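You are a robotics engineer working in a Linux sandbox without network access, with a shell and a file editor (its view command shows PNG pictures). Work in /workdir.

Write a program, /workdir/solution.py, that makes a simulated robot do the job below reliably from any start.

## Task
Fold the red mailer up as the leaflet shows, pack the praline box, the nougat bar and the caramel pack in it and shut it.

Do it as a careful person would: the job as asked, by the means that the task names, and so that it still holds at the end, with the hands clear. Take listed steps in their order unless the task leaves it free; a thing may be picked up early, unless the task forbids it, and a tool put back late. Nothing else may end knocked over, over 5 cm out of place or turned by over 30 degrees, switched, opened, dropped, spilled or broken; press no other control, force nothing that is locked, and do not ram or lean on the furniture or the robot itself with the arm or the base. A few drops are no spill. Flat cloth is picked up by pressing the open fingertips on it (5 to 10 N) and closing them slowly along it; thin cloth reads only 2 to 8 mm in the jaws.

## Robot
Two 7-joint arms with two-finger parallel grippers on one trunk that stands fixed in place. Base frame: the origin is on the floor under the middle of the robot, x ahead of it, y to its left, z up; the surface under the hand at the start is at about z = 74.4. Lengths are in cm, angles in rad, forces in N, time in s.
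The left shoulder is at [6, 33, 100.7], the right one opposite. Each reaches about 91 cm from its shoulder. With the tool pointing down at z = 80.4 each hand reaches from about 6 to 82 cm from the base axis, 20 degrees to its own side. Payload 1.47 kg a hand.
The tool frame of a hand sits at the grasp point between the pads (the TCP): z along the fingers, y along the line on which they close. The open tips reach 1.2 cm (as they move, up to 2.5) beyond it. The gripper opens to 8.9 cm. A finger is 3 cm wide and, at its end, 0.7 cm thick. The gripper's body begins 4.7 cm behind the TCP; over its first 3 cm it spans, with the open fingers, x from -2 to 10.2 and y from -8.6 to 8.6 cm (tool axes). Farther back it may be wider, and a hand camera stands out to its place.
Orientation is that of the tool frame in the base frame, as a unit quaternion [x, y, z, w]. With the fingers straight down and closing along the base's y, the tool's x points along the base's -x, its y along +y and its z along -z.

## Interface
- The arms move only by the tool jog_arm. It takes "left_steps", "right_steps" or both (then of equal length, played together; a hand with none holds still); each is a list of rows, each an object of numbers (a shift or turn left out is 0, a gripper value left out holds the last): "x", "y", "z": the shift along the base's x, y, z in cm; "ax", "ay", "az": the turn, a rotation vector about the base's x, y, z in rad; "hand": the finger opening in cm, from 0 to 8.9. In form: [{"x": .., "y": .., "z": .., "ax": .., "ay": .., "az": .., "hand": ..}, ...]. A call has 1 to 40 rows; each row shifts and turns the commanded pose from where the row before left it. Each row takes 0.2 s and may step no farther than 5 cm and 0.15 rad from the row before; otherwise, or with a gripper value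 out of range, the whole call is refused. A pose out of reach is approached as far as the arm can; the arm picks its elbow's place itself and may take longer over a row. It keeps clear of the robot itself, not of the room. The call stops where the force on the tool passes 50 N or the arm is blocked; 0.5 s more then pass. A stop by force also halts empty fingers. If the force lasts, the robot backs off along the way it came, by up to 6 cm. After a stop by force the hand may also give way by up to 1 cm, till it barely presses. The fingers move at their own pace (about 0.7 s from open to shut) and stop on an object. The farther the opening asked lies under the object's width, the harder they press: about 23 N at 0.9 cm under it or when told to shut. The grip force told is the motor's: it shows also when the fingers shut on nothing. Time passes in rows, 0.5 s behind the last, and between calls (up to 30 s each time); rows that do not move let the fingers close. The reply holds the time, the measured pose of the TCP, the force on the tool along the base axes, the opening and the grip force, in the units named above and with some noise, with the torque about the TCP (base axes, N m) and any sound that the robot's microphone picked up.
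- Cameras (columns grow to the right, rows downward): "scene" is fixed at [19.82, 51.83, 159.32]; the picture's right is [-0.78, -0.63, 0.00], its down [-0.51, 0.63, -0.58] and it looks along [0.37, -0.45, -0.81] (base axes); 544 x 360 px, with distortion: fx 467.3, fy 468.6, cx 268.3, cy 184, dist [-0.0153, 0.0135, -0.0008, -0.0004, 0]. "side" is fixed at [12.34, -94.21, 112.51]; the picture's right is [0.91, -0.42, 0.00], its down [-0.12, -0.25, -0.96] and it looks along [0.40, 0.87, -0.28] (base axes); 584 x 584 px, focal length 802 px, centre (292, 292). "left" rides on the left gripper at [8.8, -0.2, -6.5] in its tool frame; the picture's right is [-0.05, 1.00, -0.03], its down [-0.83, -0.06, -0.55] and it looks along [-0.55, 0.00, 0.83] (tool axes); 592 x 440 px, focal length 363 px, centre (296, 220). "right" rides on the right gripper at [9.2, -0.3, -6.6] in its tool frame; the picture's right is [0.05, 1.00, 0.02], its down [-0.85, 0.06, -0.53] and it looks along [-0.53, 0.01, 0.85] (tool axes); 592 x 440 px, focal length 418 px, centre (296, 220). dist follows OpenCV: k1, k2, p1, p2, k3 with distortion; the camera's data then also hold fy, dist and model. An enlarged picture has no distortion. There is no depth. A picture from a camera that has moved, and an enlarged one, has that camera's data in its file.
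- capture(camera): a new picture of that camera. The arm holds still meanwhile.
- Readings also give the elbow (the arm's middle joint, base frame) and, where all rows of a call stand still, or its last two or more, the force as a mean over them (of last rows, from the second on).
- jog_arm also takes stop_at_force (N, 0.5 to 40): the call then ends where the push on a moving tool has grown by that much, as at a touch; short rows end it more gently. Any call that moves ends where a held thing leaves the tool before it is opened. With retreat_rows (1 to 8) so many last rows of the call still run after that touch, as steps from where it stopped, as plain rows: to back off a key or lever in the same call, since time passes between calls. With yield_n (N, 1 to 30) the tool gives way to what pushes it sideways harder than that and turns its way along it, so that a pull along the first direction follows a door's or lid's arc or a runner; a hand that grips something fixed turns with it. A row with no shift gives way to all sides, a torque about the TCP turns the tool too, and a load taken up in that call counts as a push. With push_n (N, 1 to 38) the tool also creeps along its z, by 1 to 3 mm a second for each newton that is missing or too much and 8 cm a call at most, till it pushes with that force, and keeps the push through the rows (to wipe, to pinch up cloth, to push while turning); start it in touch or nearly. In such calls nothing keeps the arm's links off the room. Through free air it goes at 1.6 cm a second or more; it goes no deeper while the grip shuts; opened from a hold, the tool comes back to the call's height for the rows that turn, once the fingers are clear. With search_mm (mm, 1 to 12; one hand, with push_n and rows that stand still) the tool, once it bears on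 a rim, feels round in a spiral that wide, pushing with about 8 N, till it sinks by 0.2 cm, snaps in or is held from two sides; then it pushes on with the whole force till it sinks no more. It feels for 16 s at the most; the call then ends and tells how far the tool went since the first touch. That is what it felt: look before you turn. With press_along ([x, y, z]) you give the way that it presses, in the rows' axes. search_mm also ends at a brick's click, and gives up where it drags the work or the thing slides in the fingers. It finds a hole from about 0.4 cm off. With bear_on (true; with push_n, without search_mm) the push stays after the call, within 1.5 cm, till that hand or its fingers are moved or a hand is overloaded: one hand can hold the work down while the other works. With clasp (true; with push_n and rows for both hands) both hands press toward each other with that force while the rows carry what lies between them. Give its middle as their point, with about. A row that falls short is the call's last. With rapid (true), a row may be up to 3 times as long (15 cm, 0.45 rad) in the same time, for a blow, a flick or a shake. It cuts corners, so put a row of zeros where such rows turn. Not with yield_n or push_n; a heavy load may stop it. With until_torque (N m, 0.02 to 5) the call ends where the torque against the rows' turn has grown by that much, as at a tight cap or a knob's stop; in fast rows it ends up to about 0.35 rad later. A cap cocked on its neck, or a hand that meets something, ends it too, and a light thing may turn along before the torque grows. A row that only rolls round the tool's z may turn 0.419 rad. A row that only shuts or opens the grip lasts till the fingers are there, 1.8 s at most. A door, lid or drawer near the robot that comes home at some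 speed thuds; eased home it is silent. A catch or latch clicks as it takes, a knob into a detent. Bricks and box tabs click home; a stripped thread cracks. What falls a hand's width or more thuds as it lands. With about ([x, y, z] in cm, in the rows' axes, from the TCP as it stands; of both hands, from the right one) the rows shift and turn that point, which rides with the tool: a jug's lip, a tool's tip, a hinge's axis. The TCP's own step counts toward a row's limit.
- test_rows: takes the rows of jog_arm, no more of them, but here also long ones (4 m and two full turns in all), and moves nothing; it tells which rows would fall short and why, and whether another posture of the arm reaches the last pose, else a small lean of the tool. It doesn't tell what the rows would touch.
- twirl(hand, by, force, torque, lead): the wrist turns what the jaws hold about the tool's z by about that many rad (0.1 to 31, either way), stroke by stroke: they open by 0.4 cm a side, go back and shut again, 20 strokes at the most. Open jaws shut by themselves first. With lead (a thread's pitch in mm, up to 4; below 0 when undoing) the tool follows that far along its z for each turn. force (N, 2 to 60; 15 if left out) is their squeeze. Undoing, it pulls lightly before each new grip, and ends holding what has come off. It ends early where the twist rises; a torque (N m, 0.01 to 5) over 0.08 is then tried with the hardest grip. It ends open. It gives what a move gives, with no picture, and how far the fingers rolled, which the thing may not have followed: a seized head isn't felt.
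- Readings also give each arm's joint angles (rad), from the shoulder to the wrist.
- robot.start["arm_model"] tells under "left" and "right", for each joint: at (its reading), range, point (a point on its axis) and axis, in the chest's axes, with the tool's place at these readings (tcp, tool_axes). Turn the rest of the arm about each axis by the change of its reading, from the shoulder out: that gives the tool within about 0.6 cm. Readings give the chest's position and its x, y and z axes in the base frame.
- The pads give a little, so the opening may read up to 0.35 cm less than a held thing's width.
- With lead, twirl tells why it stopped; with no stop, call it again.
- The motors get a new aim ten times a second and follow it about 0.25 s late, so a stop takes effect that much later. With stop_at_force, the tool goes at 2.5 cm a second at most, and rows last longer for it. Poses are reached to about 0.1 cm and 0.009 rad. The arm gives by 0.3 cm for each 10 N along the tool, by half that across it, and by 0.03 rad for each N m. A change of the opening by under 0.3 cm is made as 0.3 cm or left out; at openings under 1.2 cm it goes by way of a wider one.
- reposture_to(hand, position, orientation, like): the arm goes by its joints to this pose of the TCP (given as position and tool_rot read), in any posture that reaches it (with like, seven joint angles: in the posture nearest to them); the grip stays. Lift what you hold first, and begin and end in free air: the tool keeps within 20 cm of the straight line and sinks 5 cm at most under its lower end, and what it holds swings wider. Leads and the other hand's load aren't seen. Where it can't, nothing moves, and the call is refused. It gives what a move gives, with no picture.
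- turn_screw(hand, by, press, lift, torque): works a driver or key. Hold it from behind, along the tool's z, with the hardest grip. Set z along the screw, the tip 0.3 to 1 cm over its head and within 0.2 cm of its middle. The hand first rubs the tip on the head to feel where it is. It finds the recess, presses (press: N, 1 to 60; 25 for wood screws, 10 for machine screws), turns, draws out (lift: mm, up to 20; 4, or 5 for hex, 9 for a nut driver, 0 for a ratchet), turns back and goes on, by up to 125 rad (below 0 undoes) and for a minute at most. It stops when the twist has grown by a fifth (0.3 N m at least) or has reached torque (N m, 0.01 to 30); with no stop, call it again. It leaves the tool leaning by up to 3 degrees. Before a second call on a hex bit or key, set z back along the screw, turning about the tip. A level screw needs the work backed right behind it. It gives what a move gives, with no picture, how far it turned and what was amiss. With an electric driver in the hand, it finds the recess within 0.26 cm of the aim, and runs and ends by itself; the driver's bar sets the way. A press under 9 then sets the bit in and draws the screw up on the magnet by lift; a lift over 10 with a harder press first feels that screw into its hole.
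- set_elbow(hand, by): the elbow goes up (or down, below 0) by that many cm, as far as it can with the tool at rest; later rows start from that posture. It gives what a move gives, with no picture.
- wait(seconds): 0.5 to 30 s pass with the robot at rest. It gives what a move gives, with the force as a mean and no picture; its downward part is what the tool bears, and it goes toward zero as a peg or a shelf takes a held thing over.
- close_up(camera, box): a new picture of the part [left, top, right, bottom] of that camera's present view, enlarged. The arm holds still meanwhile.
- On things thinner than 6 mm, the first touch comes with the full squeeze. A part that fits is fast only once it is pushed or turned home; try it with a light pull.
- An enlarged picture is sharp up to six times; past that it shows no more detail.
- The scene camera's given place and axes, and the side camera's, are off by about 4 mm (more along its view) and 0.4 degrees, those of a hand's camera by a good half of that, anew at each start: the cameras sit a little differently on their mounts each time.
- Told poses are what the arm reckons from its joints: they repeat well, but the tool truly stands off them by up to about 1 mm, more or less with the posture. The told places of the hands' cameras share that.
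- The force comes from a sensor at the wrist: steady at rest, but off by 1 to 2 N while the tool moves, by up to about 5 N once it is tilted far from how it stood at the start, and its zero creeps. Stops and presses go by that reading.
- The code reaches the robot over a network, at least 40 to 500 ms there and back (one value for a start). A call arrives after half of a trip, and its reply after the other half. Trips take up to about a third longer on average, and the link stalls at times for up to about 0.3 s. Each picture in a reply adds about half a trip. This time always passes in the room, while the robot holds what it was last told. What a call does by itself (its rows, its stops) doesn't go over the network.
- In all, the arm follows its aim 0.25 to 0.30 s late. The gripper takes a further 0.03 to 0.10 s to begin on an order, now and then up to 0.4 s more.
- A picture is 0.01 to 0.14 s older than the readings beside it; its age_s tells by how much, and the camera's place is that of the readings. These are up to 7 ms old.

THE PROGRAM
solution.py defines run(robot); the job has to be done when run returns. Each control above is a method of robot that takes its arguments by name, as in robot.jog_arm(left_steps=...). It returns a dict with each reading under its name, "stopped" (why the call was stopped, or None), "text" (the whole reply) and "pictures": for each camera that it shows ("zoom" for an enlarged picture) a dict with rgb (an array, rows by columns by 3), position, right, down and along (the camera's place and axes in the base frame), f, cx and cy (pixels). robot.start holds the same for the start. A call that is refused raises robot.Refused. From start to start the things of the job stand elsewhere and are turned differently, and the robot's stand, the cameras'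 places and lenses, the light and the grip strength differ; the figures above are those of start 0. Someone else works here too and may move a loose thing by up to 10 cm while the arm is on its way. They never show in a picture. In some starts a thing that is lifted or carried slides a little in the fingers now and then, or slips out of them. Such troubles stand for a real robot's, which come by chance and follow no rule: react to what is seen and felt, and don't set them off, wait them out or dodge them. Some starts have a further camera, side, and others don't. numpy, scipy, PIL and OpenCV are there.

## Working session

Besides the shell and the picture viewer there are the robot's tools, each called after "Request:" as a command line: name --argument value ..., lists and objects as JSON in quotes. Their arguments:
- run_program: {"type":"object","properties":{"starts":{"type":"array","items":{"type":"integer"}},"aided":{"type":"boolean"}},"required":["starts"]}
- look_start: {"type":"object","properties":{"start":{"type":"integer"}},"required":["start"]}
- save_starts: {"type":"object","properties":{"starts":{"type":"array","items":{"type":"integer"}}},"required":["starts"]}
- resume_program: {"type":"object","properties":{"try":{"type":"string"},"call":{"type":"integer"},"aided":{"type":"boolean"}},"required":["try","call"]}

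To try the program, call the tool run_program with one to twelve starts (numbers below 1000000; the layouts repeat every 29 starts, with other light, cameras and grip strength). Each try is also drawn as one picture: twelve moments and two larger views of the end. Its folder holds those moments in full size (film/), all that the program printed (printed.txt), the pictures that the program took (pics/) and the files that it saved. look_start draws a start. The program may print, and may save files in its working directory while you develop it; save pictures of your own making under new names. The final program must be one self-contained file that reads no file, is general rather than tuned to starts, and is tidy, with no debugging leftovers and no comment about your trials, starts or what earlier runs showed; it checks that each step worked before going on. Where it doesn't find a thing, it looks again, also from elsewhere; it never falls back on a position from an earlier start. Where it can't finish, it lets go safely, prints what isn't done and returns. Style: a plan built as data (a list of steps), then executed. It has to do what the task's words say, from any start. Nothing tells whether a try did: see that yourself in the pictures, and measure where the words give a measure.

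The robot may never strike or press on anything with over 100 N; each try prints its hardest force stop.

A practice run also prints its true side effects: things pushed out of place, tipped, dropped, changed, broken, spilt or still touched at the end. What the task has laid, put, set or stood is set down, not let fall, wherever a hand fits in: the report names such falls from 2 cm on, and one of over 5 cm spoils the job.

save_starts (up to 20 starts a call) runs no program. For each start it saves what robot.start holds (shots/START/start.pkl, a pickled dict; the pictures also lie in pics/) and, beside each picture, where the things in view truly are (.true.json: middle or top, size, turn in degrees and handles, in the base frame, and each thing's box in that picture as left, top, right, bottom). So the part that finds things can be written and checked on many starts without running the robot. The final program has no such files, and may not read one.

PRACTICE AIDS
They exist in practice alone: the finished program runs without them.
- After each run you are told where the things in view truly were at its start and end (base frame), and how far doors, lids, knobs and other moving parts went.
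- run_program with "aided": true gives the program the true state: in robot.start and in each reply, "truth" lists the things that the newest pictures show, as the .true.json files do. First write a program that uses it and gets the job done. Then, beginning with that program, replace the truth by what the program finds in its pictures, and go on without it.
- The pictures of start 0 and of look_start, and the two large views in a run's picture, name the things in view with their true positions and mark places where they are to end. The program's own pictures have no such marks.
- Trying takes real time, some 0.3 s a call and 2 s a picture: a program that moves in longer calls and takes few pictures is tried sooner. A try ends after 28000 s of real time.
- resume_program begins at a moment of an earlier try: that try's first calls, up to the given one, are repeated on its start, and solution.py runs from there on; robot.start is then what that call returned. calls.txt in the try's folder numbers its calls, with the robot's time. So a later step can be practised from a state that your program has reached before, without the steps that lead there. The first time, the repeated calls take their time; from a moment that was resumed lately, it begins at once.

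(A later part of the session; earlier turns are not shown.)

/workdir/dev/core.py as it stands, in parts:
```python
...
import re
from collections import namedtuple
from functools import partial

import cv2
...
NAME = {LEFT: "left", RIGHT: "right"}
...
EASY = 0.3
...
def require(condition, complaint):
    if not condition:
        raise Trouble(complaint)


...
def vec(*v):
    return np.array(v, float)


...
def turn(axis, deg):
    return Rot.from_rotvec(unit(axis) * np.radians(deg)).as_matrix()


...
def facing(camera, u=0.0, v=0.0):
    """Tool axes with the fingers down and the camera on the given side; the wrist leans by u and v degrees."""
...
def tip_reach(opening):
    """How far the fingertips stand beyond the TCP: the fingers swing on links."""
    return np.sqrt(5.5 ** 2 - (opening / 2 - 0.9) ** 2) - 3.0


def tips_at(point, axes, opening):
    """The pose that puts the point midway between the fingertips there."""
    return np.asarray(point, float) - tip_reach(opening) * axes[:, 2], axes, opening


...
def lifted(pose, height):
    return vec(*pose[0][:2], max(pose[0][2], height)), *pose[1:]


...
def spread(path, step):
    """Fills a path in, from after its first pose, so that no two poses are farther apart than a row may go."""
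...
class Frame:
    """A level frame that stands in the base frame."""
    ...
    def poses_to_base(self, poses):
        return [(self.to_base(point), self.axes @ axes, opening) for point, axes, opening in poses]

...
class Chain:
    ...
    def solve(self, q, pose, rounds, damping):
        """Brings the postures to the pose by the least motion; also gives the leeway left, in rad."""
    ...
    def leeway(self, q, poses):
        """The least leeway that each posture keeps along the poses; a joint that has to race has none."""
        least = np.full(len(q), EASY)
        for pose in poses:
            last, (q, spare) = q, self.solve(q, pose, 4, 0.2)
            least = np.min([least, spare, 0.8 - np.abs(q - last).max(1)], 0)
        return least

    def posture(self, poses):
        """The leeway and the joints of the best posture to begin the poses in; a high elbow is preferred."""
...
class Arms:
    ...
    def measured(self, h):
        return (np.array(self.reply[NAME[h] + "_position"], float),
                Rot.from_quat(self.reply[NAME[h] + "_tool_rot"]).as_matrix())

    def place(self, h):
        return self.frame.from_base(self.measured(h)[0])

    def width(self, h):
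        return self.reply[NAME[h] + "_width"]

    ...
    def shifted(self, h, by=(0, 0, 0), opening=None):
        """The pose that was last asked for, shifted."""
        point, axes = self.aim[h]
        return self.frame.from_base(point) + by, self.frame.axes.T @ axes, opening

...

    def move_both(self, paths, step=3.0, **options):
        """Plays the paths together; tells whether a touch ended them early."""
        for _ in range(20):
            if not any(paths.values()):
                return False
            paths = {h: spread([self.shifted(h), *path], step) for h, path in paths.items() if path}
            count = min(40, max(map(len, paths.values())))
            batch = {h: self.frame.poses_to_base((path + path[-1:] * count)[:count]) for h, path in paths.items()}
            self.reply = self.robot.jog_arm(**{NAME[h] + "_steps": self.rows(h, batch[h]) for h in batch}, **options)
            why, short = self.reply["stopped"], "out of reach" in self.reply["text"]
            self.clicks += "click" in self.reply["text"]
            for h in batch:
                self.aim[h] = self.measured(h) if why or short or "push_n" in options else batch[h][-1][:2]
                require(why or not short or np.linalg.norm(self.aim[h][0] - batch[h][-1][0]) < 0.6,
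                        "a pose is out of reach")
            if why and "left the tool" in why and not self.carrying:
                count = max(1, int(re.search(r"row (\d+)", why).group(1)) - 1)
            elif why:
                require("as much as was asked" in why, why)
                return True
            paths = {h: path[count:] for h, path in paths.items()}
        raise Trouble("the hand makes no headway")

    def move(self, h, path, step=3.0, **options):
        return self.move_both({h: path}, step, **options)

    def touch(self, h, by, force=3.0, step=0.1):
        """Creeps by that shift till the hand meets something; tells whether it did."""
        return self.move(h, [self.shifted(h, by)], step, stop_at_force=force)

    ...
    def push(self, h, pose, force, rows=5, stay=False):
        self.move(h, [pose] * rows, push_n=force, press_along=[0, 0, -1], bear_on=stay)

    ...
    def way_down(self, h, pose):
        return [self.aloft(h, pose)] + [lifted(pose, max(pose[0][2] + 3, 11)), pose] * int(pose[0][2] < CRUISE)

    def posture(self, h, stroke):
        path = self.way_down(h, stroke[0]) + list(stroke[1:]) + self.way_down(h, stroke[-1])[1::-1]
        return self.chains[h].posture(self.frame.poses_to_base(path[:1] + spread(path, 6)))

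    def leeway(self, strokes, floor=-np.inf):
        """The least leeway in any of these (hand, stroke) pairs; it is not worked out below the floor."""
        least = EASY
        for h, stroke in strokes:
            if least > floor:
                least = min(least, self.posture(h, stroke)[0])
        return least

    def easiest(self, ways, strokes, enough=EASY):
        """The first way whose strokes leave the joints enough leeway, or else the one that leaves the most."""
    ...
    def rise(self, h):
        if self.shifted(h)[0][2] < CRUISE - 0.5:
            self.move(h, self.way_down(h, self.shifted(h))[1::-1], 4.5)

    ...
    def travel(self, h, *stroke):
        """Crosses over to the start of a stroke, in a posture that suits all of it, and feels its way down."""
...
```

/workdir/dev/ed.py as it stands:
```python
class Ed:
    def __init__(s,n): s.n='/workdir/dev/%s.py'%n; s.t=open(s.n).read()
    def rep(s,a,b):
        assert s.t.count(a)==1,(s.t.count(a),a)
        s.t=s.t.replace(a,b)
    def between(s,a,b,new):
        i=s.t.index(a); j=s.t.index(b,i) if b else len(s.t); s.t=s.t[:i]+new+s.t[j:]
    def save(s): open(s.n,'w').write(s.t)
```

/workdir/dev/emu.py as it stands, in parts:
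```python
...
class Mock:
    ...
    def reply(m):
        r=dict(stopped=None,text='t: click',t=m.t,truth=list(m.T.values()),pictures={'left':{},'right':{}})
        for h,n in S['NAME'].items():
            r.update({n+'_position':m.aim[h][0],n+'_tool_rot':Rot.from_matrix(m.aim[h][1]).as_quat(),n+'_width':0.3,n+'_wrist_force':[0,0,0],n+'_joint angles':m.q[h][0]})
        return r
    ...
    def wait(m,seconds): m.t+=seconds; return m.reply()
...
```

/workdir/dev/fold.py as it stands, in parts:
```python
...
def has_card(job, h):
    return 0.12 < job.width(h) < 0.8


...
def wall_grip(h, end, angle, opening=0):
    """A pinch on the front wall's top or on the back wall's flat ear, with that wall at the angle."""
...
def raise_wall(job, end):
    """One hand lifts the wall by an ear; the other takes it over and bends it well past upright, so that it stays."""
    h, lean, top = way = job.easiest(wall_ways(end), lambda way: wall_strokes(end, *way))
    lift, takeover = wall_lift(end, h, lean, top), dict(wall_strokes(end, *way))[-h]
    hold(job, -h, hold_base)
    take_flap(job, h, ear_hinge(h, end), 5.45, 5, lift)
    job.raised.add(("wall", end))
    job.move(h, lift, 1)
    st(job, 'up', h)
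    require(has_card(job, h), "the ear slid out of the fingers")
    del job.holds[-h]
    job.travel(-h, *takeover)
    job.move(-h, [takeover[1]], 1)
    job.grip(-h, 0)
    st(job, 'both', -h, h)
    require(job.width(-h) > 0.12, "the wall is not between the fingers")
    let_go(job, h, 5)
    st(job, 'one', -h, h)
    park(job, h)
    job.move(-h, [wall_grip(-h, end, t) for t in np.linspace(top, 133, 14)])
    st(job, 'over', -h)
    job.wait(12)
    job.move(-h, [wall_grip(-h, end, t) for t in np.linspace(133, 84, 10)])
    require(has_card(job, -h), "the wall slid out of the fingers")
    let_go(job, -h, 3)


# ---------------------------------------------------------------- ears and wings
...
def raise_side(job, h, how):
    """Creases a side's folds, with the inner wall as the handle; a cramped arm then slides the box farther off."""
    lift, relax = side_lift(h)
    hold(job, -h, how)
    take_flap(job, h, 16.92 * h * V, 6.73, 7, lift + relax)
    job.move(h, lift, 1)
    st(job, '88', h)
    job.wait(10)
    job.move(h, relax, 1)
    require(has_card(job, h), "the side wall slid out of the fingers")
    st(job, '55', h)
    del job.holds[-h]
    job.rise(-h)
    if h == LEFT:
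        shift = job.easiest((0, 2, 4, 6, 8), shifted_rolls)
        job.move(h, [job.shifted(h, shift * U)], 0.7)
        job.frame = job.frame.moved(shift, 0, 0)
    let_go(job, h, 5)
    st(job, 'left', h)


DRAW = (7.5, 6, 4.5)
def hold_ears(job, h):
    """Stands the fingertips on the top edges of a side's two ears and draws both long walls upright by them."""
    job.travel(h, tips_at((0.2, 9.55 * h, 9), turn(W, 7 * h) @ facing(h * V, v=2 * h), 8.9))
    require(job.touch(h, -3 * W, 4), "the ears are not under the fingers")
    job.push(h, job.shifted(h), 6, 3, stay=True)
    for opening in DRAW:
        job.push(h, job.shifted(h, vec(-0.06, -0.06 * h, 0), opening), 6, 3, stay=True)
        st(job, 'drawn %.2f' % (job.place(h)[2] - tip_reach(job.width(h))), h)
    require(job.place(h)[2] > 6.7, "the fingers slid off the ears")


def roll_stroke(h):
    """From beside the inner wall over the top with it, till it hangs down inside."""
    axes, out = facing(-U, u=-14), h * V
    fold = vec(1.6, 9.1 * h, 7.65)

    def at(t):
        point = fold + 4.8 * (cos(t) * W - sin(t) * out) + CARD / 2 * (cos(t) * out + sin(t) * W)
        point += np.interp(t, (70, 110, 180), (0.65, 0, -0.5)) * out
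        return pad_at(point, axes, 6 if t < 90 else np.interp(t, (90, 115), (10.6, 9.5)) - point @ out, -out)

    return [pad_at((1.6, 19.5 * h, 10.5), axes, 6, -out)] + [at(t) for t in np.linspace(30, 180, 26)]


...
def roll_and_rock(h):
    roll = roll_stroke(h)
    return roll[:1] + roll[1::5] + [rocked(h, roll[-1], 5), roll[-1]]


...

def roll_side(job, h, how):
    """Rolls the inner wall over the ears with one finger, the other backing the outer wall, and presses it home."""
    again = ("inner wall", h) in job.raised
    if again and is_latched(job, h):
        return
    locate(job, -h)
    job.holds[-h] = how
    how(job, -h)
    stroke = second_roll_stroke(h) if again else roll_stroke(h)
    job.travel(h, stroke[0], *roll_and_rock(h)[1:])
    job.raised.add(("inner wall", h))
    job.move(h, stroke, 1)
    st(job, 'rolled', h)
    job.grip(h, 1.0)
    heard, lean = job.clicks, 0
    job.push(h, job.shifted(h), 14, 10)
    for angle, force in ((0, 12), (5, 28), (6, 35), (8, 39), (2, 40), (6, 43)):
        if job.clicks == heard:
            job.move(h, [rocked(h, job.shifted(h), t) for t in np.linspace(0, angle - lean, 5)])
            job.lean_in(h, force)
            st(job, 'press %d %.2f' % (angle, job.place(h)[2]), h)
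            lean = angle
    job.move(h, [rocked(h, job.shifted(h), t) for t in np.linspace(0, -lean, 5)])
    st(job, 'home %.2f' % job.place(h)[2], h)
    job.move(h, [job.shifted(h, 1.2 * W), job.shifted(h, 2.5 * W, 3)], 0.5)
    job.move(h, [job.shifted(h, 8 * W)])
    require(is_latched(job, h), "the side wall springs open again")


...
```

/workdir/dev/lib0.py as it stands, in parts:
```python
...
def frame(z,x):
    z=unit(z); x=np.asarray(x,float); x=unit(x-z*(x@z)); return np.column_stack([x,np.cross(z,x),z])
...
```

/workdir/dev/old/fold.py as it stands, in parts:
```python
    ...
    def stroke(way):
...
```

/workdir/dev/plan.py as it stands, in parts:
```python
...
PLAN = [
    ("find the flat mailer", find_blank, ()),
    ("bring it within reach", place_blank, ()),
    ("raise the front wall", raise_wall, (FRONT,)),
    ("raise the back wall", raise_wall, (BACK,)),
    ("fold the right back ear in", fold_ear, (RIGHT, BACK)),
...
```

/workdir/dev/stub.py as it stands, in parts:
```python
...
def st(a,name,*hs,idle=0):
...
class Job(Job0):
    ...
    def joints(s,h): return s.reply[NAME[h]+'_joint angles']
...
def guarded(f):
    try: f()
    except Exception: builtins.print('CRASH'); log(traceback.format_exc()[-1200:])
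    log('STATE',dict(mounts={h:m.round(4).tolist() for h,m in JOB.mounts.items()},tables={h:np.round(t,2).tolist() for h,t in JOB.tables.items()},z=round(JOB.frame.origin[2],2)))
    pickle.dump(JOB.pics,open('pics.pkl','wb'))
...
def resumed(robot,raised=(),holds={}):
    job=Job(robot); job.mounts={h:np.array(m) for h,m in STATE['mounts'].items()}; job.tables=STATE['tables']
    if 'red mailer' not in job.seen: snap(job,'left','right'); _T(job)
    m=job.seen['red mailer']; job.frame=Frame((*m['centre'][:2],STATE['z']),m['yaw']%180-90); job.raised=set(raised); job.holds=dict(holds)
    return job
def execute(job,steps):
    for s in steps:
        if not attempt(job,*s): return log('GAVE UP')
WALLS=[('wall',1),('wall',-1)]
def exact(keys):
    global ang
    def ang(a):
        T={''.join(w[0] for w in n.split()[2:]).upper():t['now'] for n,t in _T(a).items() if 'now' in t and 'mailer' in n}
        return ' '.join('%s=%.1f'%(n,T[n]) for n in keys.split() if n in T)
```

```bash
cd /workdir && python3 - <<'E'
import sys; sys.path.insert(0,'dev')
from ed import Ed
e=Ed('core')
e.rep('''def solve(self, q, pose, rounds, damping):
        """Brings the postures to the pose by the least motion; also gives the leeway left, in rad."""''','''def solve(self, q, pose, rounds, damping, firm=False):
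        """Brings the postures to the pose by the least motion; also gives the leeway left, in rad.

        For a firm press the arm also has to keep away from singular postures.
        """''')
e.rep('''        folded = 3 * (3.17 - 0.2 * np.minimum(q[:, 2] ** 2, 2.1) - q[:, 3])
        singular = (np.linalg.svd(rates, compute_uv=False)[:, -1] - 2) / 15
''','''        bulge_at_shoulder = (q[:, 1] < 0) & (q[:, 2] * self.axes[0, 2] < 0)
        folded = 3 * (3.17 - 0.2 * np.minimum(q[:, 2] ** 2, 1.5 + 0.6 * bulge_at_shoulder) - q[:, 3])
        singular = (np.linalg.svd(rates, compute_uv=False)[:, -1] - 2.5) / 15 if firm else ends
''')
e.rep("def leeway(self, q, poses):","def leeway(self, q, poses, firm):")
e.rep("self.solve(q, pose, 4, 0.2)","self.solve(q, pose, 4, 0.2, firm)")
e.rep("def posture(self, poses):","def posture(self, poses, firm):")
e.rep("least = self.leeway(q, poses)","least = self.leeway(q, poses, firm)")
e.rep("def posture(self, h, stroke):","def posture(self, h, stroke, firm=False):")
e.rep("spread(path, 6)))","spread(path, 6)), firm)")
e.rep("def travel(self, h, *stroke):","def travel(self, h, *stroke, firm=False):")
e.rep("leeway, joints = self.posture(h, stroke)","leeway, joints = self.posture(h, stroke, firm)")
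e.rep("        if leeway < EASY: st(self, 'tight %s %.2f' % (NAME[h], leeway))","        if leeway < EASY or firm: st(self, 'tight %s %.2f %s' % (NAME[h], leeway, joints if firm else ''))")
e.save()
e=Ed('fold')
e.between('def shifted_rolls','def raise_side','''def rolling_leeway(job, shift):
    return min(job.posture(h, Frame(shift * U, 0).poses_to_base(roll_and_rock(h)), True)[0] for h in NAME)


''')
e.rep("shift = job.easiest((0, 2, 4, 6, 8), shifted_rolls)","shift = max(range(9), key=lambda shift: rolling_leeway(job, shift) - 0.01 * shift)\n        st(job, 'way %.2f shift %d' % (rolling_leeway(job, shift), shift))")
e.rep("job.travel(h, stroke[0], *roll_and_rock(h)[1:])","job.travel(h, stroke[0], *roll_and_rock(h)[1:], firm=True)")
e.rep("st(job, 'home %.2f' % job.place(h)[2], h)","st(job, 'home %.2f %s' % (job.place(h)[2], np.round(job.joints(h), 1)), h)")
e.save()
e=Ed('emu')
e.rep("not (n[0]=='t' and float(n.split()[-1])>0.15)","not (n[0]=='t' and float(n.split()[2])>0.15 and not ('[' in n and 'left' in n))")
e.save()
E
dev/emu | sed -E 's/<Frame object at 0x[0-9a-f]+>//; s/\{p[a-z]+ [^}]*\}//g'
cat > dev/e9.py <<'E'
def run(robot):
    def f():
        job=resumed(robot,WALLS); exact('FW BW LIW LWT LOW'); execute(job,PLAN[9:10])
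    guarded(f)
E
dev/rs 071_start41 e9.py
```

```text
0 (42.8, 3.3, 3) t=929 rep=64 {rfw (-1,15,60)} {rbw (1,25,70)} {rlsw shift 0} {rliwi left [ 1.46 -0.95 -0.8   2.3  -0.82  1.47 -2.19]} 
      [pack praline box R j1]
1 (34.1, 10.9, -30) t=977 rep=67 {biwr 0.28 } ->[34. 10.] -15 {rfw (-1,15,60)} {rbw (-1,25,70)} {rlsw shift 4} {rliwi left [-1.08 -0.84  0.79  2.29  0.73  1.35  2.34]} 
2 (40.9, 18.4, 0) t=931 rep=64 {rfw (-1,25,70)} {rbw (1,35,70)} {rlsw shift 2} {rliwi left [-1.36 -0.82  0.8   2.28  0.73  1.34  2.33]} 
3 (49.6, 13, 12) t=933 rep=64 {rfw (-1,25,70)} {rbw (1,35,70)} {rlsw shift 0} {rliwi left [ 1.28 -0.93 -0.89  2.25 -0.85  1.42 -2.29]} 
4 (56.7, 24.1, -47) t=988 rep=69 ->[52. 20.] -12 {biwr right 0.14 } {rfw (-1,25,70)} {rbw (1,15,60)} {rlsw shift 0} {rliwi left [-1.87 -0.5   1.39  1.85  0.69  1.25  2.3 ]} 
5 (44.7, 23.1, -15) t=932 rep=64 {rfw (-1,25,70)} {rbw (1,25,70)} {rlsw shift 0} {rliwi left [-1.68 -0.56  1.11  2.05  0.72  1.26  2.09]} 
6 (44.1, 17.1, 0) t=931 rep=64 {rfw (-1,25,70)} {rbw (1,35,70)} {rlsw shift 0} {rliwi left [-1.34 -0.8   0.83  2.27  0.73  1.32  2.38]} 
7 (48.7, 26.7, 8) t=945 rep=64 {rfw (-1,35,70)} {rbw (1,35,80)} {rlsw 0.22 shift 0} {rliwi left [-1.61 -0.64  0.95  2.18  0.69  1.22  2.37]}  
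8 (51.7, 10.4, -3) t=939 rep=64 {rfw (-1,25,70)} {rbw (1,25,70)} {rlsw shift 0} {rliwi left [ 1.53 -0.76 -1.14  2.01 -0.8   1.31 -2.61]} 
9 (43.8, 24.8, 19) t=939 rep=64 {rfw (-1,35,70)} {rbw 0.22 (1,35,70)} {rlsw 0.25 shift 2} {rliwi left 0.25 [-1.53 -0.93  0.74  2.35  0.73  1.39  2.44]} 
10 (37.6, 21.8, 3) t=932 rep=64 {rfw (-1,25,70)} {rbw (1,35,70)} {rlsw shift 3} {rliwi left [ 1.57  0.99 -2.35  2.35  0.85  1.47  2.14]} 
11 (47.9, 18.8, -3) t=930 rep=64 {rfw (-1,25,70)} {rbw (1,25,70)} {rlsw shift 0} {rliwi left [-1.45 -0.6   0.97  2.12  0.66  1.23  2.4 ]} 
12 (34.3, 18.2, 3) t=983 rep=69 {biwr 0.17 } ->[36. 11.] 0 {rfw (-1,15,60)} {rbw (1,25,60)} {rlsw shift 0} {rliwi left [ 0.92 -1.05 -0.58  2.47 -0.63  1.43 -2.57]} 
      [fold left front ear  L j4]
13 (52, 21.2, -2) t=932 rep=64 {rfw (-1,25,70)} {rbw (1,25,70)} {rlsw shift 0} {rliwi left [-1.7  -0.55  1.18  1.99  0.68  1.22  2.39]} 
14 (36.1, 13.7, -22) t=931 rep=62 {rfw (-1,15,60)} {rbw (-1,25,70)} {rlsw shift 0} {rliwi left [ 1.8   0.86 -2.29  2.23  0.83  1.45  2.04]} 
```

Request:
resume_program --try "071_start41" --call 219 --aided true

```text
start 41: the program ran to its end; ended at 633 s after 39 calls; force stops 0; side effects: none; picture: runs/074_start41/film.png
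truly, at the start (base frame, cm): red mailer middle [34.3, 18.2, 74.8], turned -87.0 degrees; praline box middle [51.4, -15.2, 75.5], turned 44.0 degrees; red mailer inside top [34.7, 18.2, 75.0], turned -87.0 degrees; nougat bar middle [37.4, -12.7, 75.4], turned 76.0 degrees; caramel pack middle [50.8, -0.5, 75.4], turned -3.0 degrees; red mailer back wall middle [43.6, 18.6, 74.8], turned to -0.0 degrees (shut 90.0, open 0.0); red mailer left back ear middle [42.9, 30.2, 74.8], turned to 0.0 degrees (shut 90.0, open 0.0); red mailer lid middle [52.8, 19.1, 74.8], turned to -0.0 degrees (shut 90.0, open 0.0); red mailer right back ear middle [44.1, 7.0, 74.8], turned to 0.0 degrees (shut 90.0, open 0.0); red mailer left outer wall middle [33.7, 31.0, 74.8], turned to -0.0 degrees (shut 90.0, open 0.0); red mailer left lid wing middle [52.3, 29.9, 74.8], turned to 0.0 degrees (shut 90.0, open 0.0); red mailer right inner wall middle [35.3, -2.1, 74.8], turned to 0.0 degrees (shut 90.0, open 0.0); red mailer right outer wall middle [34.9, 5.4, 74.8], turned to -0.0 degrees (shut 90.0, open 0.0); red mailer right lid wing middle [53.4, 8.3, 74.8], turned to 0.0 degrees (shut 90.0, open 0.0); red mailer left wall top middle [33.5, 34.7, 74.8], turned to 0.0 degrees (shut 90.0, open 0.0); red mailer front wall middle [25.0, 17.7, 74.8], turned to 0.0 degrees (shut 90.0, open 0.0)
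truly, at the end (base frame, cm): red mailer middle [35.5, 11.4, 74.8], turned -90.0 degrees; praline box middle [51.4, -15.2, 75.5], turned 44.0 degrees; red mailer inside top [35.9, 11.4, 75.0], turned -90.0 degrees; nougat bar middle [36.9, -18.2, 75.4], turned 80.0 degrees; caramel pack middle [50.1, -6.1, 75.4], turned -38.0 degrees; red mailer left lid wing middle [42.0, 22.1, 87.5], turned to 1.2 degrees (shut 90.0, open 0.0); red mailer right lid wing middle [42.1, 0.6, 87.5], turned to -0.7 degrees (shut 90.0, open 0.0); red mailer tuck flap middle [42.7, 11.4, 96.2], turned to 0.0 degrees (shut 90.0, open 0.0); red mailer left wall top middle [35.5, 20.4, 81.7], turned to 88.4 degrees (shut 90.0, open 0.0); red mailer lid middle [42.1, 11.4, 87.4], turned to -1.5 degrees (shut 90.0, open 0.0); red mailer left outer wall middle [35.5, 20.7, 78.3], turned to 89.6 degrees (shut 90.0, open 0.0); red mailer right front ear middle [32.3, 2.5, 78.1], turned to 93.0 degrees (shut 90.0, open 0.0); red mailer left inner wall middle [35.5, 20.0, 78.3], turned to 91.0 degrees (shut 90.0, open 0.0); red mailer left front ear middle [32.3, 20.4, 78.1], turned to 89.5 degrees (shut 90.0, open 0.0); red mailer right back ear middle [38.9, 1.9, 78.2], turned to 80.8 degrees (shut 90.0, open 0.0); red mailer left back ear middle [38.9, 20.4, 78.2], turned to 89.5 degrees (shut 90.0, open 0.0)
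truly, parts that move: red mailer back wall turns from 90 (shut) to 0 (open) degrees: -0 at the start, -0 to 87.7 on the way, 87.7 at the end; red mailer left back ear turns from 90 (shut) to 0 (open) degrees: 0 at the start, 0 to 90.1 on the way, 89.5 at the end; red mailer lid turns from 90 (shut) to 0 (open) degrees: -0 at the start, -2.5 to 0.4 on the way, -1.5 at the end; red mailer right back ear turns from 90 (shut) to 0 (open) degrees: 0 at the start, 0 to 81.7 on the way, 80.8 at the end; red mailer left outer wall turns from 90 (shut) to 0 (open) degrees: -0 at the start, -0 to 90.4 on the way, 89.6 at the end; red mailer left lid wing turns from 90 (shut) to 0 (open) degrees: 0 at the start, 0 to 1.2 on the way, 1.2 at the end; red mailer right inner wall turns from 90 (shut) to 0 (open) degrees: 0 at the start, 0 to 0.9 on the way, 0.8 at the end; red mailer right outer wall turns from 90 (shut) to 0 (open) degrees: -0 at the start, -0 to 0.1 on the way, 0 at the end
```

```bash
cd /workdir && d=$(ls -d runs/* | tail -1); grep -v STATE $d/log.txt | cut -c1-150
```

```text
== roll the left inner wall in 0 555
  look right 1.00  [0.  0.1 0.1] -0/0 FW=67.4 BW=55.6 LIW=25.2 LWT=0.6 LOW=49.5
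  drawn 6.51 r F[0.1 0.9 5.1] w7.39 [0.  0.1 0.1] -0/0 FW=80.6 BW=70.1 LIW=25.2 LWT=0.6
  drawn 5.79 r F[ 0.1 -0.2  4.9] w6.15 [0.  0.1 0.1] -0/0 FW=90.0 BW=79.8 LIW=25.2 LWT=0.6
  drawn 5.68 r F[-0.3  0.5  5.6] w4.64 [0.  0.1 0.1] -0/0 FW=92.3 BW=82.1 LIW=25.2 LWT=0.6
  tight left 0.30 [ 0.92 -1.05 -0.58  2.47 -0.63  1.43 -2.58]  [0.  0.1 0.1] -0/0 FW=92.3 BW=82.0
  rolled l F[ 0.4 -2.4  2.3] w1.36 [0.  0.2 0.1] -0/0 BW=82.0 LIW=125.2 LWT=47.5 LOW=90.4
   ! 18 jog_arm ['row 7 (left hand): LEFT'] ['l'] [0.2, 0.5, -0.2] [-0.6, 0.3, 6.1] [([35.3, 11.7], -91.0)]
  press 0 3.59 l F[-1.8  4.5 11.4] w1.05 [0.  0.1 0.1] -0/0 BW=82.1 LIW=118.5 LWT=60.0 LOW=90.3
  press 5 3.46 l F[-6.1  8.1 30. ] w1.15 [0.  0.1 0.1] -0/0 BW=82.4 LIW=113.7 LWT=66.2 LOW=90.3
  press 6 3.42 l F[-6.3 11.5 36.7] w1.24 [0.  0.1 0.1] -0/0 BW=82.6 LIW=111.7 LWT=68.2 LOW=90.2
   ! 28 jog_arm ['heard: click, click'] ['l'] [-4.6, 9.7, 37.8] [-0.7, 0.6, 5.3] [([35.3, 11.6], -91.0)]
  press 8 3.20 l F[-4.7  9.6 37.8] w1.36 [0.  0.1 0.1] -0/0 BW=83.6 LIW=95.9 LWT=84.5 LOW=90.4
   ! 29 jog_arm ['row 5 (left hand): LEFT'] ['l'] [-0.3, 2.8, 2.7] [-2.5, -1.7, 8.8] [([35.3, 11.6], -91.0)]
  home 3.21 [ 1.2 -0.1 -0.9  2.8 -0.9  0.2 -2.1] l F[ 3.9  7.2 33.3] w1.24 [ 0.2 -0.1  0.1] -0/0 BW=85.9 LIW=91.0 LWT=89.4 LOW=89.6
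  look left 1.00  [-0.1 -0.1  0.1] -0/0 LIW=91.0 LWT=88.4 LOW=89.6
```

```bash
cd /workdir && python3 - <<'E'
import sys; sys.path.insert(0,'dev')
from ed import Ed
e=Ed('fold')
e.between('DRAW = ','def roll_stroke','''def hold_ears(job, h):
    """Stands the fingertips on the top edges of a side's two ears and draws both long walls upright by them.

    The first draw leaves the fingers near the ears' tips, so they take hold again farther back.
    """
    above = tips_at((0.3, 9.55 * h, 9), turn(W, 7 * h) @ facing(h * V, v=2 * h), 8.9)
    job.travel(h, above)
    for force, openings in ((6, (7.5, 6, 4.5)), (9, (7.8, 6.8, 6))):
        job.move(h, [lifted(job.shifted(h), above[0][2] + 1), above], 1)
        require(job.touch(h, -3 * W, 4), "the ears are not under the fingers")
        job.push(h, job.shifted(h), force, 3, stay=True)
        for opening in openings:
            job.push(h, job.shifted(h, vec(-0.06, -0.06 * h, 0), opening), force, 3, stay=True)
            st(job, 'drawn %.2f' % (job.place(h)[2] - tip_reach(job.width(h))), h)
    require(job.place(h)[2] > 7, "the fingers slid off the ears")


''')
e.rep("((0, 12), (5, 28), (6, 35), (8, 39), (2, 40), (6, 43))","RAMP")
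e.rep("def roll_side(","RAMP=((0, 12), (5, 28), (6, 35), (8, 39), (2, 40), (6, 43))\ndef roll_side(")
e.save()
E
cat > dev/e9.py <<'E'
class Ramp:
    n=0
    def __iter__(s):
        s.n+=1
        return iter([(0,8)] if s.n==1 else ((0, 12), (5, 22), (5, 28), (6, 32), (6, 35), (8, 39), (2, 40), (6, 43)))
RAMP=Ramp()
def run(robot):
    def f():
        job=resumed(robot,WALLS); exact('FW BW RFE RBE LIW LWT LOW'); execute(job,PLAN[9:10])
    guarded(f)
TRIES=2
E
dev/rs 071_start41 e9.py
```

```text
(no output)
```

Request:
resume_program --try "071_start41" --call 219 --aided true

```text
start 41: the program ran to its end; ended at 747 s after 93 calls; force stops 0; side effects: none; picture: runs/075_start41/film.png
truly, at the start (base frame, cm): red mailer middle [34.3, 18.2, 74.8], turned -87.0 degrees; praline box middle [51.4, -15.2, 75.5], turned 44.0 degrees; red mailer inside top [34.7, 18.2, 75.0], turned -87.0 degrees; nougat bar middle [37.4, -12.7, 75.4], turned 76.0 degrees; caramel pack middle [50.8, -0.5, 75.4], turned -3.0 degrees; red mailer back wall middle [43.6, 18.6, 74.8], turned to -0.0 degrees (shut 90.0, open 0.0); red mailer left back ear middle [42.9, 30.2, 74.8], turned to 0.0 degrees (shut 90.0, open 0.0); red mailer lid middle [52.8, 19.1, 74.8], turned to -0.0 degrees (shut 90.0, open 0.0); red mailer right back ear middle [44.1, 7.0, 74.8], turned to 0.0 degrees (shut 90.0, open 0.0); red mailer left outer wall middle [33.7, 31.0, 74.8], turned to -0.0 degrees (shut 90.0, open 0.0); red mailer left lid wing middle [52.3, 29.9, 74.8], turned to 0.0 degrees (shut 90.0, open 0.0); red mailer right inner wall middle [35.3, -2.1, 74.8], turned to 0.0 degrees (shut 90.0, open 0.0); red mailer right outer wall middle [34.9, 5.4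, 74.8], turned to -0.0 degrees (shut 90.0, open 0.0); red mailer right lid wing middle [53.4, 8.3, 74.8], turned to 0.0 degrees (shut 90.0, open 0.0); red mailer left wall top middle [33.5, 34.7, 74.8], turned to 0.0 degrees (shut 90.0, open 0.0); red mailer front wall middle [25.0, 17.7, 74.8], turned to 0.0 degrees (shut 90.0, open 0.0)
truly, at the end (base frame, cm): red mailer middle [35.9, 11.3, 74.8], turned -87.0 degrees; praline box middle [51.4, -15.2, 75.5], turned 44.0 degrees; red mailer inside top [36.3, 11.3, 75.0], turned -87.0 degrees; nougat bar middle [36.9, -18.2, 75.4], turned 80.0 degrees; caramel pack middle [50.1, -6.1, 75.4], turned -38.0 degrees; red mailer left lid wing middle [41.9, 22.4, 87.5], turned to 1.2 degrees (shut 90.0, open 0.0); red mailer right lid wing middle [43.0, 0.9, 87.4], turned to -1.5 degrees (shut 90.0, open 0.0); red mailer tuck flap middle [43.1, 11.7, 96.2], turned to 0.0 degrees (shut 90.0, open 0.0); red mailer left wall top middle [35.4, 20.3, 81.7], turned to 88.7 degrees (shut 90.0, open 0.0); red mailer lid middle [42.5, 11.6, 87.4], turned to -1.2 degrees (shut 90.0, open 0.0); red mailer right front ear middle [32.9, 2.4, 78.2], turned to 93.6 degrees (shut 90.0, open 0.0); red mailer left outer wall middle [35.4, 20.7, 78.3], turned to 89.6 degrees (shut 90.0, open 0.0); red mailer left front ear middle [32.1, 20.2, 78.2], turned to 89.5 degrees (shut 90.0, open 0.0); red mailer left inner wall middle [35.5, 20.0, 78.3], turned to 90.7 degrees (shut 90.0, open 0.0); red mailer left back ear middle [38.9, 20.5, 78.2], turned to 89.5 degrees (shut 90.0, open 0.0); red mailer right back ear middle [39.7, 2.6, 78.2], turned to 91.5 degrees (shut 90.0, open 0.0)
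truly, parts that move: red mailer back wall turns from 90 (shut) to 0 (open) degrees: -0 at the start, -0 to 88 on the way, 87.3 at the end; red mailer left back ear turns from 90 (shut) to 0 (open) degrees: 0 at the start, 0 to 90.1 on the way, 89.5 at the end; red mailer lid turns from 90 (shut) to 0 (open) degrees: -0 at the start, -11.4 to 0.4 on the way, -1.2 at the end; red mailer right back ear turns from 90 (shut) to 0 (open) degrees: 0 at the start, 0 to 105.6 on the way, 91.5 at the end; red mailer left outer wall turns from 90 (shut) to 0 (open) degrees: -0 at the start, -0 to 90.5 on the way, 89.6 at the end; red mailer left lid wing turns from 90 (shut) to 0 (open) degrees: 0 at the start, 0 to 1.2 on the way, 1.2 at the end; red mailer right inner wall turns from 90 (shut) to 0 (open) degrees: 0 at the start, 0 to 0.9 on the way, 0.8 at the end; red mailer right outer wall turns from 90 (shut) to 0 (open) degrees: -0 at the start, -0 to 3 on the way, 0 at the end
Could not roll the left inner wall in: the side wall springs open again
```

```bash
cd /workdir && d=$(ls -d runs/* | tail -1); grep -v -E "STATE|: LEFT" $d/log.txt | cut -c1-150
```

```text
== roll the left inner wall in 0 555
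  look right 1.00  [0.  0.1 0.1] -0/0 FW=67.4 BW=55.6 RFE=93.6 LIW=25.2 LWT=0.6 LOW=49.5
  drawn 6.19 r F[-0.3  0.9  4.8] w7.73 [0.  0.1 0.1] -0/0 FW=84.2 BW=73.0 RFE=91.4 RBE=78.1 LIW=25.2 LWT=0.6
  drawn 5.67 r F[ 0.  -0.8  6.9] w6.15 [0.  0.1 0.1] -0/0 FW=92.2 BW=81.0 RFE=91.4 RBE=80.7 LIW=25.2 LWT=0.6
  drawn 5.68 r F[-0.1  0.9  5.3] w4.64 [0.1 0.1 0.1] -0/0 FW=92.3 BW=81.5 RFE=91.4 RBE=81.2 LIW=25.2 LWT=0.6
  drawn 6.60 r F[ 1.  -0.7  8.7] w7.92 [0.1 0.1 0.1] -0/0 FW=89.0 BW=83.4 RFE=90.8 RBE=84.5 LIW=25.2 LWT=0.6
  drawn 6.53 r F[ 0.6 -1.   8.7] w6.89 [0.1 0.1 0.1] -0/0 FW=91.6 BW=86.6 RFE=91.4 RBE=87.1 LIW=25.2 LWT=0.6
  drawn 6.54 r F[ 0.4 -0.3  8.7] w5.96 [0.1 0.1 0.1] -0/0 FW=91.3 BW=88.0 RFE=92.1 RBE=89.5 LIW=25.2 LWT=0.6
  tight left 0.30 [ 0.92 -1.05 -0.58  2.47 -0.63  1.43 -2.58]  [0.1 0.1 0.1] -0/0 FW=91.4 BW=86.9 RFE=92.7 RBE=89.7
  rolled l F[-0.1 -3.8  3.1] w1.47 [0.1 0.1 0.1] -0/0 BW=86.7 RFE=92.9 RBE=89.8 LIW=128.4 LWT=42.0 LOW=90.5
  press 0 4.01 l F[-0.3  1.7  1.5] w1.07 [0.1 0.1 0.1] 1/0 BW=86.8 RFE=93.1 RBE=90.0 LIW=120.4 LWT=57.6 LOW=90.4
  home 4.01 [ 1.2 -0.2 -0.9  2.9 -1.   0.3 -2. ] l F[-0.3  1.5  1.7] w1.07 [0.1 0.1 0.1] 1/0 BW=86.8 RFE=93.1 RBE=90.0 LIW=120.4 LWT=57.7 LOW=90.4
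  look left 0.69  [0.1 0.2 0.1] 1/0 RFE=90.8 RBE=86.7 LIW=71.9 LWT=32.5 LOW=51.3
  joints [-0.038, -0.696, 0.012, 2.379, 0.007, 1.463, 1.525] [0.702, -0.431, -0.005, 2.199, 0.0, 1.375, 2.285] [-1.97 22.04 31.02] [ -1.94 -22.    31.
  TROUBLE the side wall springs open again l F[-0.   0.1  0.2] w8.61 r F[0.3 0.5 0. ] w8.57 [0.1 0.2 0.1] 1/0 RFE=90.8 RBE=86.7 LIW=71.9 LWT=32.5 LOW=
== roll the left inner wall in 43 648
  look left 0.68  [0.1 0.2 0.1] 1/0 RFE=90.8 RBE=86.7 LIW=71.9 LWT=32.5 LOW=51.3
  look right 1.00  [ 0.  -0.   0.1] 0/0 RFE=90.8 RBE=86.7 LIW=71.9 LWT=32.5 LOW=51.3
  drawn 6.79 r F[ 0.6 -0.4  6.6] w7.52 [ 0.  -0.   0.1] 0/0 FW=86.4 BW=81.8 RFE=91.2 RBE=92.9
  drawn 6.69 r F[0.9 0.  6. ] w5.80 [ 0.  -0.   0.1] 0/0 FW=88.9 BW=86.7 RFE=91.3 RBE=96.3
  drawn 6.48 r F[-0.9 -0.3  5.2] w4.47 [ 0.  -0.   0.1] 0/0 FW=79.0 BW=83.5 RFE=91.8 RBE=95.6
  drawn 6.59 r F[ 1.2 -0.3  9.1] w7.96 [ 0.  -0.   0.1] 0/0 FW=89.4 BW=82.5 RFE=91.6 RBE=98.3
  drawn 6.51 r F[ 0.8 -0.9  9.7] w6.85 [ 0.  -0.   0.1] 0/0 FW=91.6 BW=86.4 RFE=92.4 RBE=101.3
  drawn 6.67 r F[ 0.9 -1.1 10.2] w5.96 [ 0.  -0.   0.1] 0/0 FW=78.8 BW=84.3 RFE=93.3 RBE=104.5
  tight left 0.22 [ 1.19 -0.89 -0.53  2.43 -0.59  1.37 -2.27]  [0.  0.1 0.1] 0/0 FW=78.4 BW=84.5 RFE=93.8 RBE=105.3
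  rolled l F[ 0.4 -4.5  3. ] w1.45 [-0.1  0.1  0.1] -1/0 BW=83.9 RFE=92.7 RBE=102.9 LIW=123.3 LWT=48.2 LOW=90.3
  press 0 3.67 l F[-0.8  3.8  3.8] w1.05 [0.  0.1 0.1] -1/0 BW=83.9 RFE=91.8 RBE=101.9 LIW=119.3 LWT=59.2 LOW=90.3
  press 5 3.52 l F[-4.4  7.1 22.7] w1.20 [0.  0.1 0.1] -1/0 BW=84.0 RFE=91.8 RBE=101.9 LIW=116.6 LWT=63.1 LOW=90.3
  press 5 3.42 l F[-6.4  6.3 26.9] w1.15 [0.  0.1 0.1] -1/0 BW=84.0 RFE=91.7 RBE=101.8 LIW=111.7 LWT=68.3 LOW=90.4
   ! 81 jog_arm ['heard: click, click'] ['l'] [-6.8, 8.3, 33.0] [1.1, 0.5, 8.2] [([35.4, 11.8], -91.0)]
  press 6 3.30 l F[-6.9  8.3 33. ] w1.24 [0.  0.1 0.1] -1/0 BW=84.1 RFE=91.8 RBE=101.8 LIW=100.3 LWT=79.9 LOW=90.4
  home 3.21 [ 1.2 -0.1 -1.   2.9 -0.9  0.2 -2. ] l F[-4.  11.9 34.1] w1.24 [ 0.  -0.   0.1] -1/0 BW=86.3 RFE=91.8 RBE=102.1 LIW=91.7 LWT=88.7 LOW=89.9
  look left 0.96  [ 0.3 -0.2  0.1] 1/0 RFE=93.6 RBE=91.5 LIW=90.7 LWT=88.7 LOW=89.6
```

```bash
cd /workdir && awk '/== raise the front wall/{p=1} /== raise the back/{p=0} p' runs/071_start43/log.txt | grep -v -E "  (bite|level|look) " | cut -c1-190; grep -h "Could not" runs/071_start43/printed.txt | head -1 | cut -c1-300
```

```text
== raise the front wall 32 62
  way 0.30 (-1, 25, 70)  [0.1 0.2 0.1] -1/0 
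  top r F[-1.1 -4.3  6. ] w8.77 [0.1 0.2 0.1] -1/0 RFE=66
  taken r F[ 0.8  3.9 -0.2] w0.32 [0.1 0.2 0.1] -1/0 RFE=64
  up r F[-1.1  0.3  2.4] w0.32 [0.1 0.1 0.1] 0/0 FW=68 RFE=64
   ! 49 jog_arm ['row 3 (left hand): LEFT'] ['l'] [-0.8, 0.0, -0.8] [-0.6, 0.3, 2.4] [([36.2, 13.6], -111.0)]
  both l F[-0.9 -0.5  1.7] w1.28 r F[ 1.8  0.4 -0.4] w0.32 [0.1 0.1 0.2] -1/0 FW=70 RFE=64
  one l F[1.1 0.2 7.1] w0.32 r F[ 0.1 -0.1  0.1] w4.99 [-1.5  0.1  0.1] -1/0 RFE=35
  joints [0.337, -0.354, 0.058, 2.918, 0.346, 0.593, 1.295] [-1.592, 0.367, 2.276, 2.218, 0.604, 1.164, 1.189] [-7.52  4.52  6.43] [ -0.84 -12.65  31.09]
  TROUBLE it found no way there; nothing moved l F[0.6 0.3 7.3] w0.32 r F[ 0.4 -0.1  0.4] w4.99 [-1.5  0.1  0.1] -1/0 RFE=35
== raise the front wall 67 134
  way 0.30 (-1, 25, 70)  [1.5 0.2 0.1] -2/0 RFE=35
  top r F[ 0.3 -1.2 -1.1] w8.64 [0.  0.2 0.1] -0/0 FW=21 RFE=70
  taken r F[2.1 6.9 0.2] w0.64 [0.1 0.1 0.1] 1/0 FW=14 RFE=62
  up r F[-3.6 -0.8  5.6] w0.32 [0.2 0.  0.1] 2/0 FW=71 RFE=64
   ! 92 jog_arm ['row 3 (left hand): LEFT'] ['l'] [-0.4, 0.2, 0.0] [-0.4, -0.8, 1.1] [([37.7, 13.0], -111.0)]
  both l F[ 1.7 -0.3  3.3] w0.40 r F[-1.   0.1 -2.7] w0.64 [-1.1  0.   0.2] 1/0 RFE=64
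  one l F[0.1 0.9 5.5] w0.29 r F[ 0.3 -0.3 -0.1] w4.96 [-1.6 -0.1  0.1] 1/0 RFE=37
  tight right 0.30  [-1.7 -0.1  0.1] 1/0 RFE=37
  over l F[-0.9 -1.5  2.9] w0.29 [ 0.2 -0.2  0.4] 2/2 FW=132 RFE=7 ROW=-6
Could not raise the front wall: it found no way there; nothing moved
```

```bash
cd /workdir && python3 - <<'E'
import sys; sys.path.insert(0,'dev')
from ed import Ed
e=Ed('fold')
e.rep("(9, (7.8, 6.8, 6))","(9, (7.8, 6.7))")
e.rep("RAMP=((0, 12), (5, 28), (6, 35), (8, 39), (2, 40), (6, 43))\n","")
e.rep("in RAMP:","in ((0, 12), (5, 28), (6, 35), (8, 39), (2, 40), (7, 43)):")
e.rep('''    job.move(h, [job.shifted(h, 1.2 * W), job.shifted(h, 2.5 * W, 3)], 0.5)
    job.move(h, [job.shifted(h, 8 * W)])
''','''    job.move(h, [(job.place(h) + up * W, stroke[-1][1], opening) for up, opening in ((0.1, 1), (1, 3))], 0.5)
    job.move(h, [job.shifted(h, 8 * W)])
''')
e.rep('''    job.wait(12)
    job.move(-h, [wall_grip(-h, end, t) for t in np.linspace(133, 84, 10)])
    require(has_card(job, -h), "the wall slid out of the fingers")
''','''    require(has_card(job, -h), "the wall slid out of the fingers")
    job.wait(12)
    job.move(-h, [wall_grip(-h, end, t) for t in np.linspace(133, 84, 10)])
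''')
e.rep('''    job.wait(10)
    job.move(h, relax, 1)
    require(has_card(job, h), "the side wall slid out of the fingers")
''','''    require(has_card(job, h), "the side wall slid out of the fingers")
    job.wait(10)
    job.move(h, relax, 1)
''')
e.save()
e=Ed('core')
e.rep("from collections import namedtuple\n","from collections import namedtuple\nfrom contextlib import suppress\n")
e.between("    def travel(self","        if leeway < EASY or firm",'''    def cross_to(self, h, pose, joints):
        """Goes to the pose by the joints; if no way leads straight to that posture, by way of any other."""
        point, axes, _ = self.frame.poses_to_base([pose])[0]
        go = partial(self.robot.reposture_to, hand=NAME[h], position=point.tolist(),
                     orientation=Rot.from_matrix(axes).as_quat().tolist())
        for _ in range(3):
            try:
                self.reply = go(like=joints.tolist())
            except self.robot.Refused:
                self.reply = go()
                with suppress(self.robot.Refused):
                    self.reply = go(like=joints.tolist())
            why = self.reply["stopped"]
            self.aim[h] = self.measured(h) if why else (point, axes)
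            if not self.parted(why):
                break
        require(not why, why)

    def travel(self, h, *stroke, firm=False):
        """Crosses over to the start of a stroke, in a posture that suits all of it, and feels its way down."""
        self.rise(h)
        leeway, joints = self.posture(h, stroke, firm)
        above, *down = self.way_down(h, stroke[0])
        self.cross_to(h, above, joints)
''')
e.rep('''if why and "left the tool" in why and not self.carrying:''','''if self.parted(why):''')
e.rep('''    def move_both(self''','''    def parted(self, why):
        """Whether a call stopped only because card that was being pushed has left the fingers."""
        return bool(why) and "left the tool" in why and not self.carrying

    def move_both(self''')
e.save()
E
sed -i "s/(?:press \\\\d+|hardest)/  press \\\\d+/" dev/s; grep -n "rolls=" dev/s; dev/mk; python3 dev/emu.py 10 | cut -c1-100
```

```text
6:    rolls=[(re.findall(r'  press \d+',r),'click' in r) for r in re.findall(r'== roll.*?(?=\n==|\Z)',t,re.S)]
10 (37.6, 21.8, 3) t=938 rep=64 {rfw (-1,25,70)} {rbw (1,35,70)} {rlsw shift 3} {rliwi left [ 1.57  
      
```

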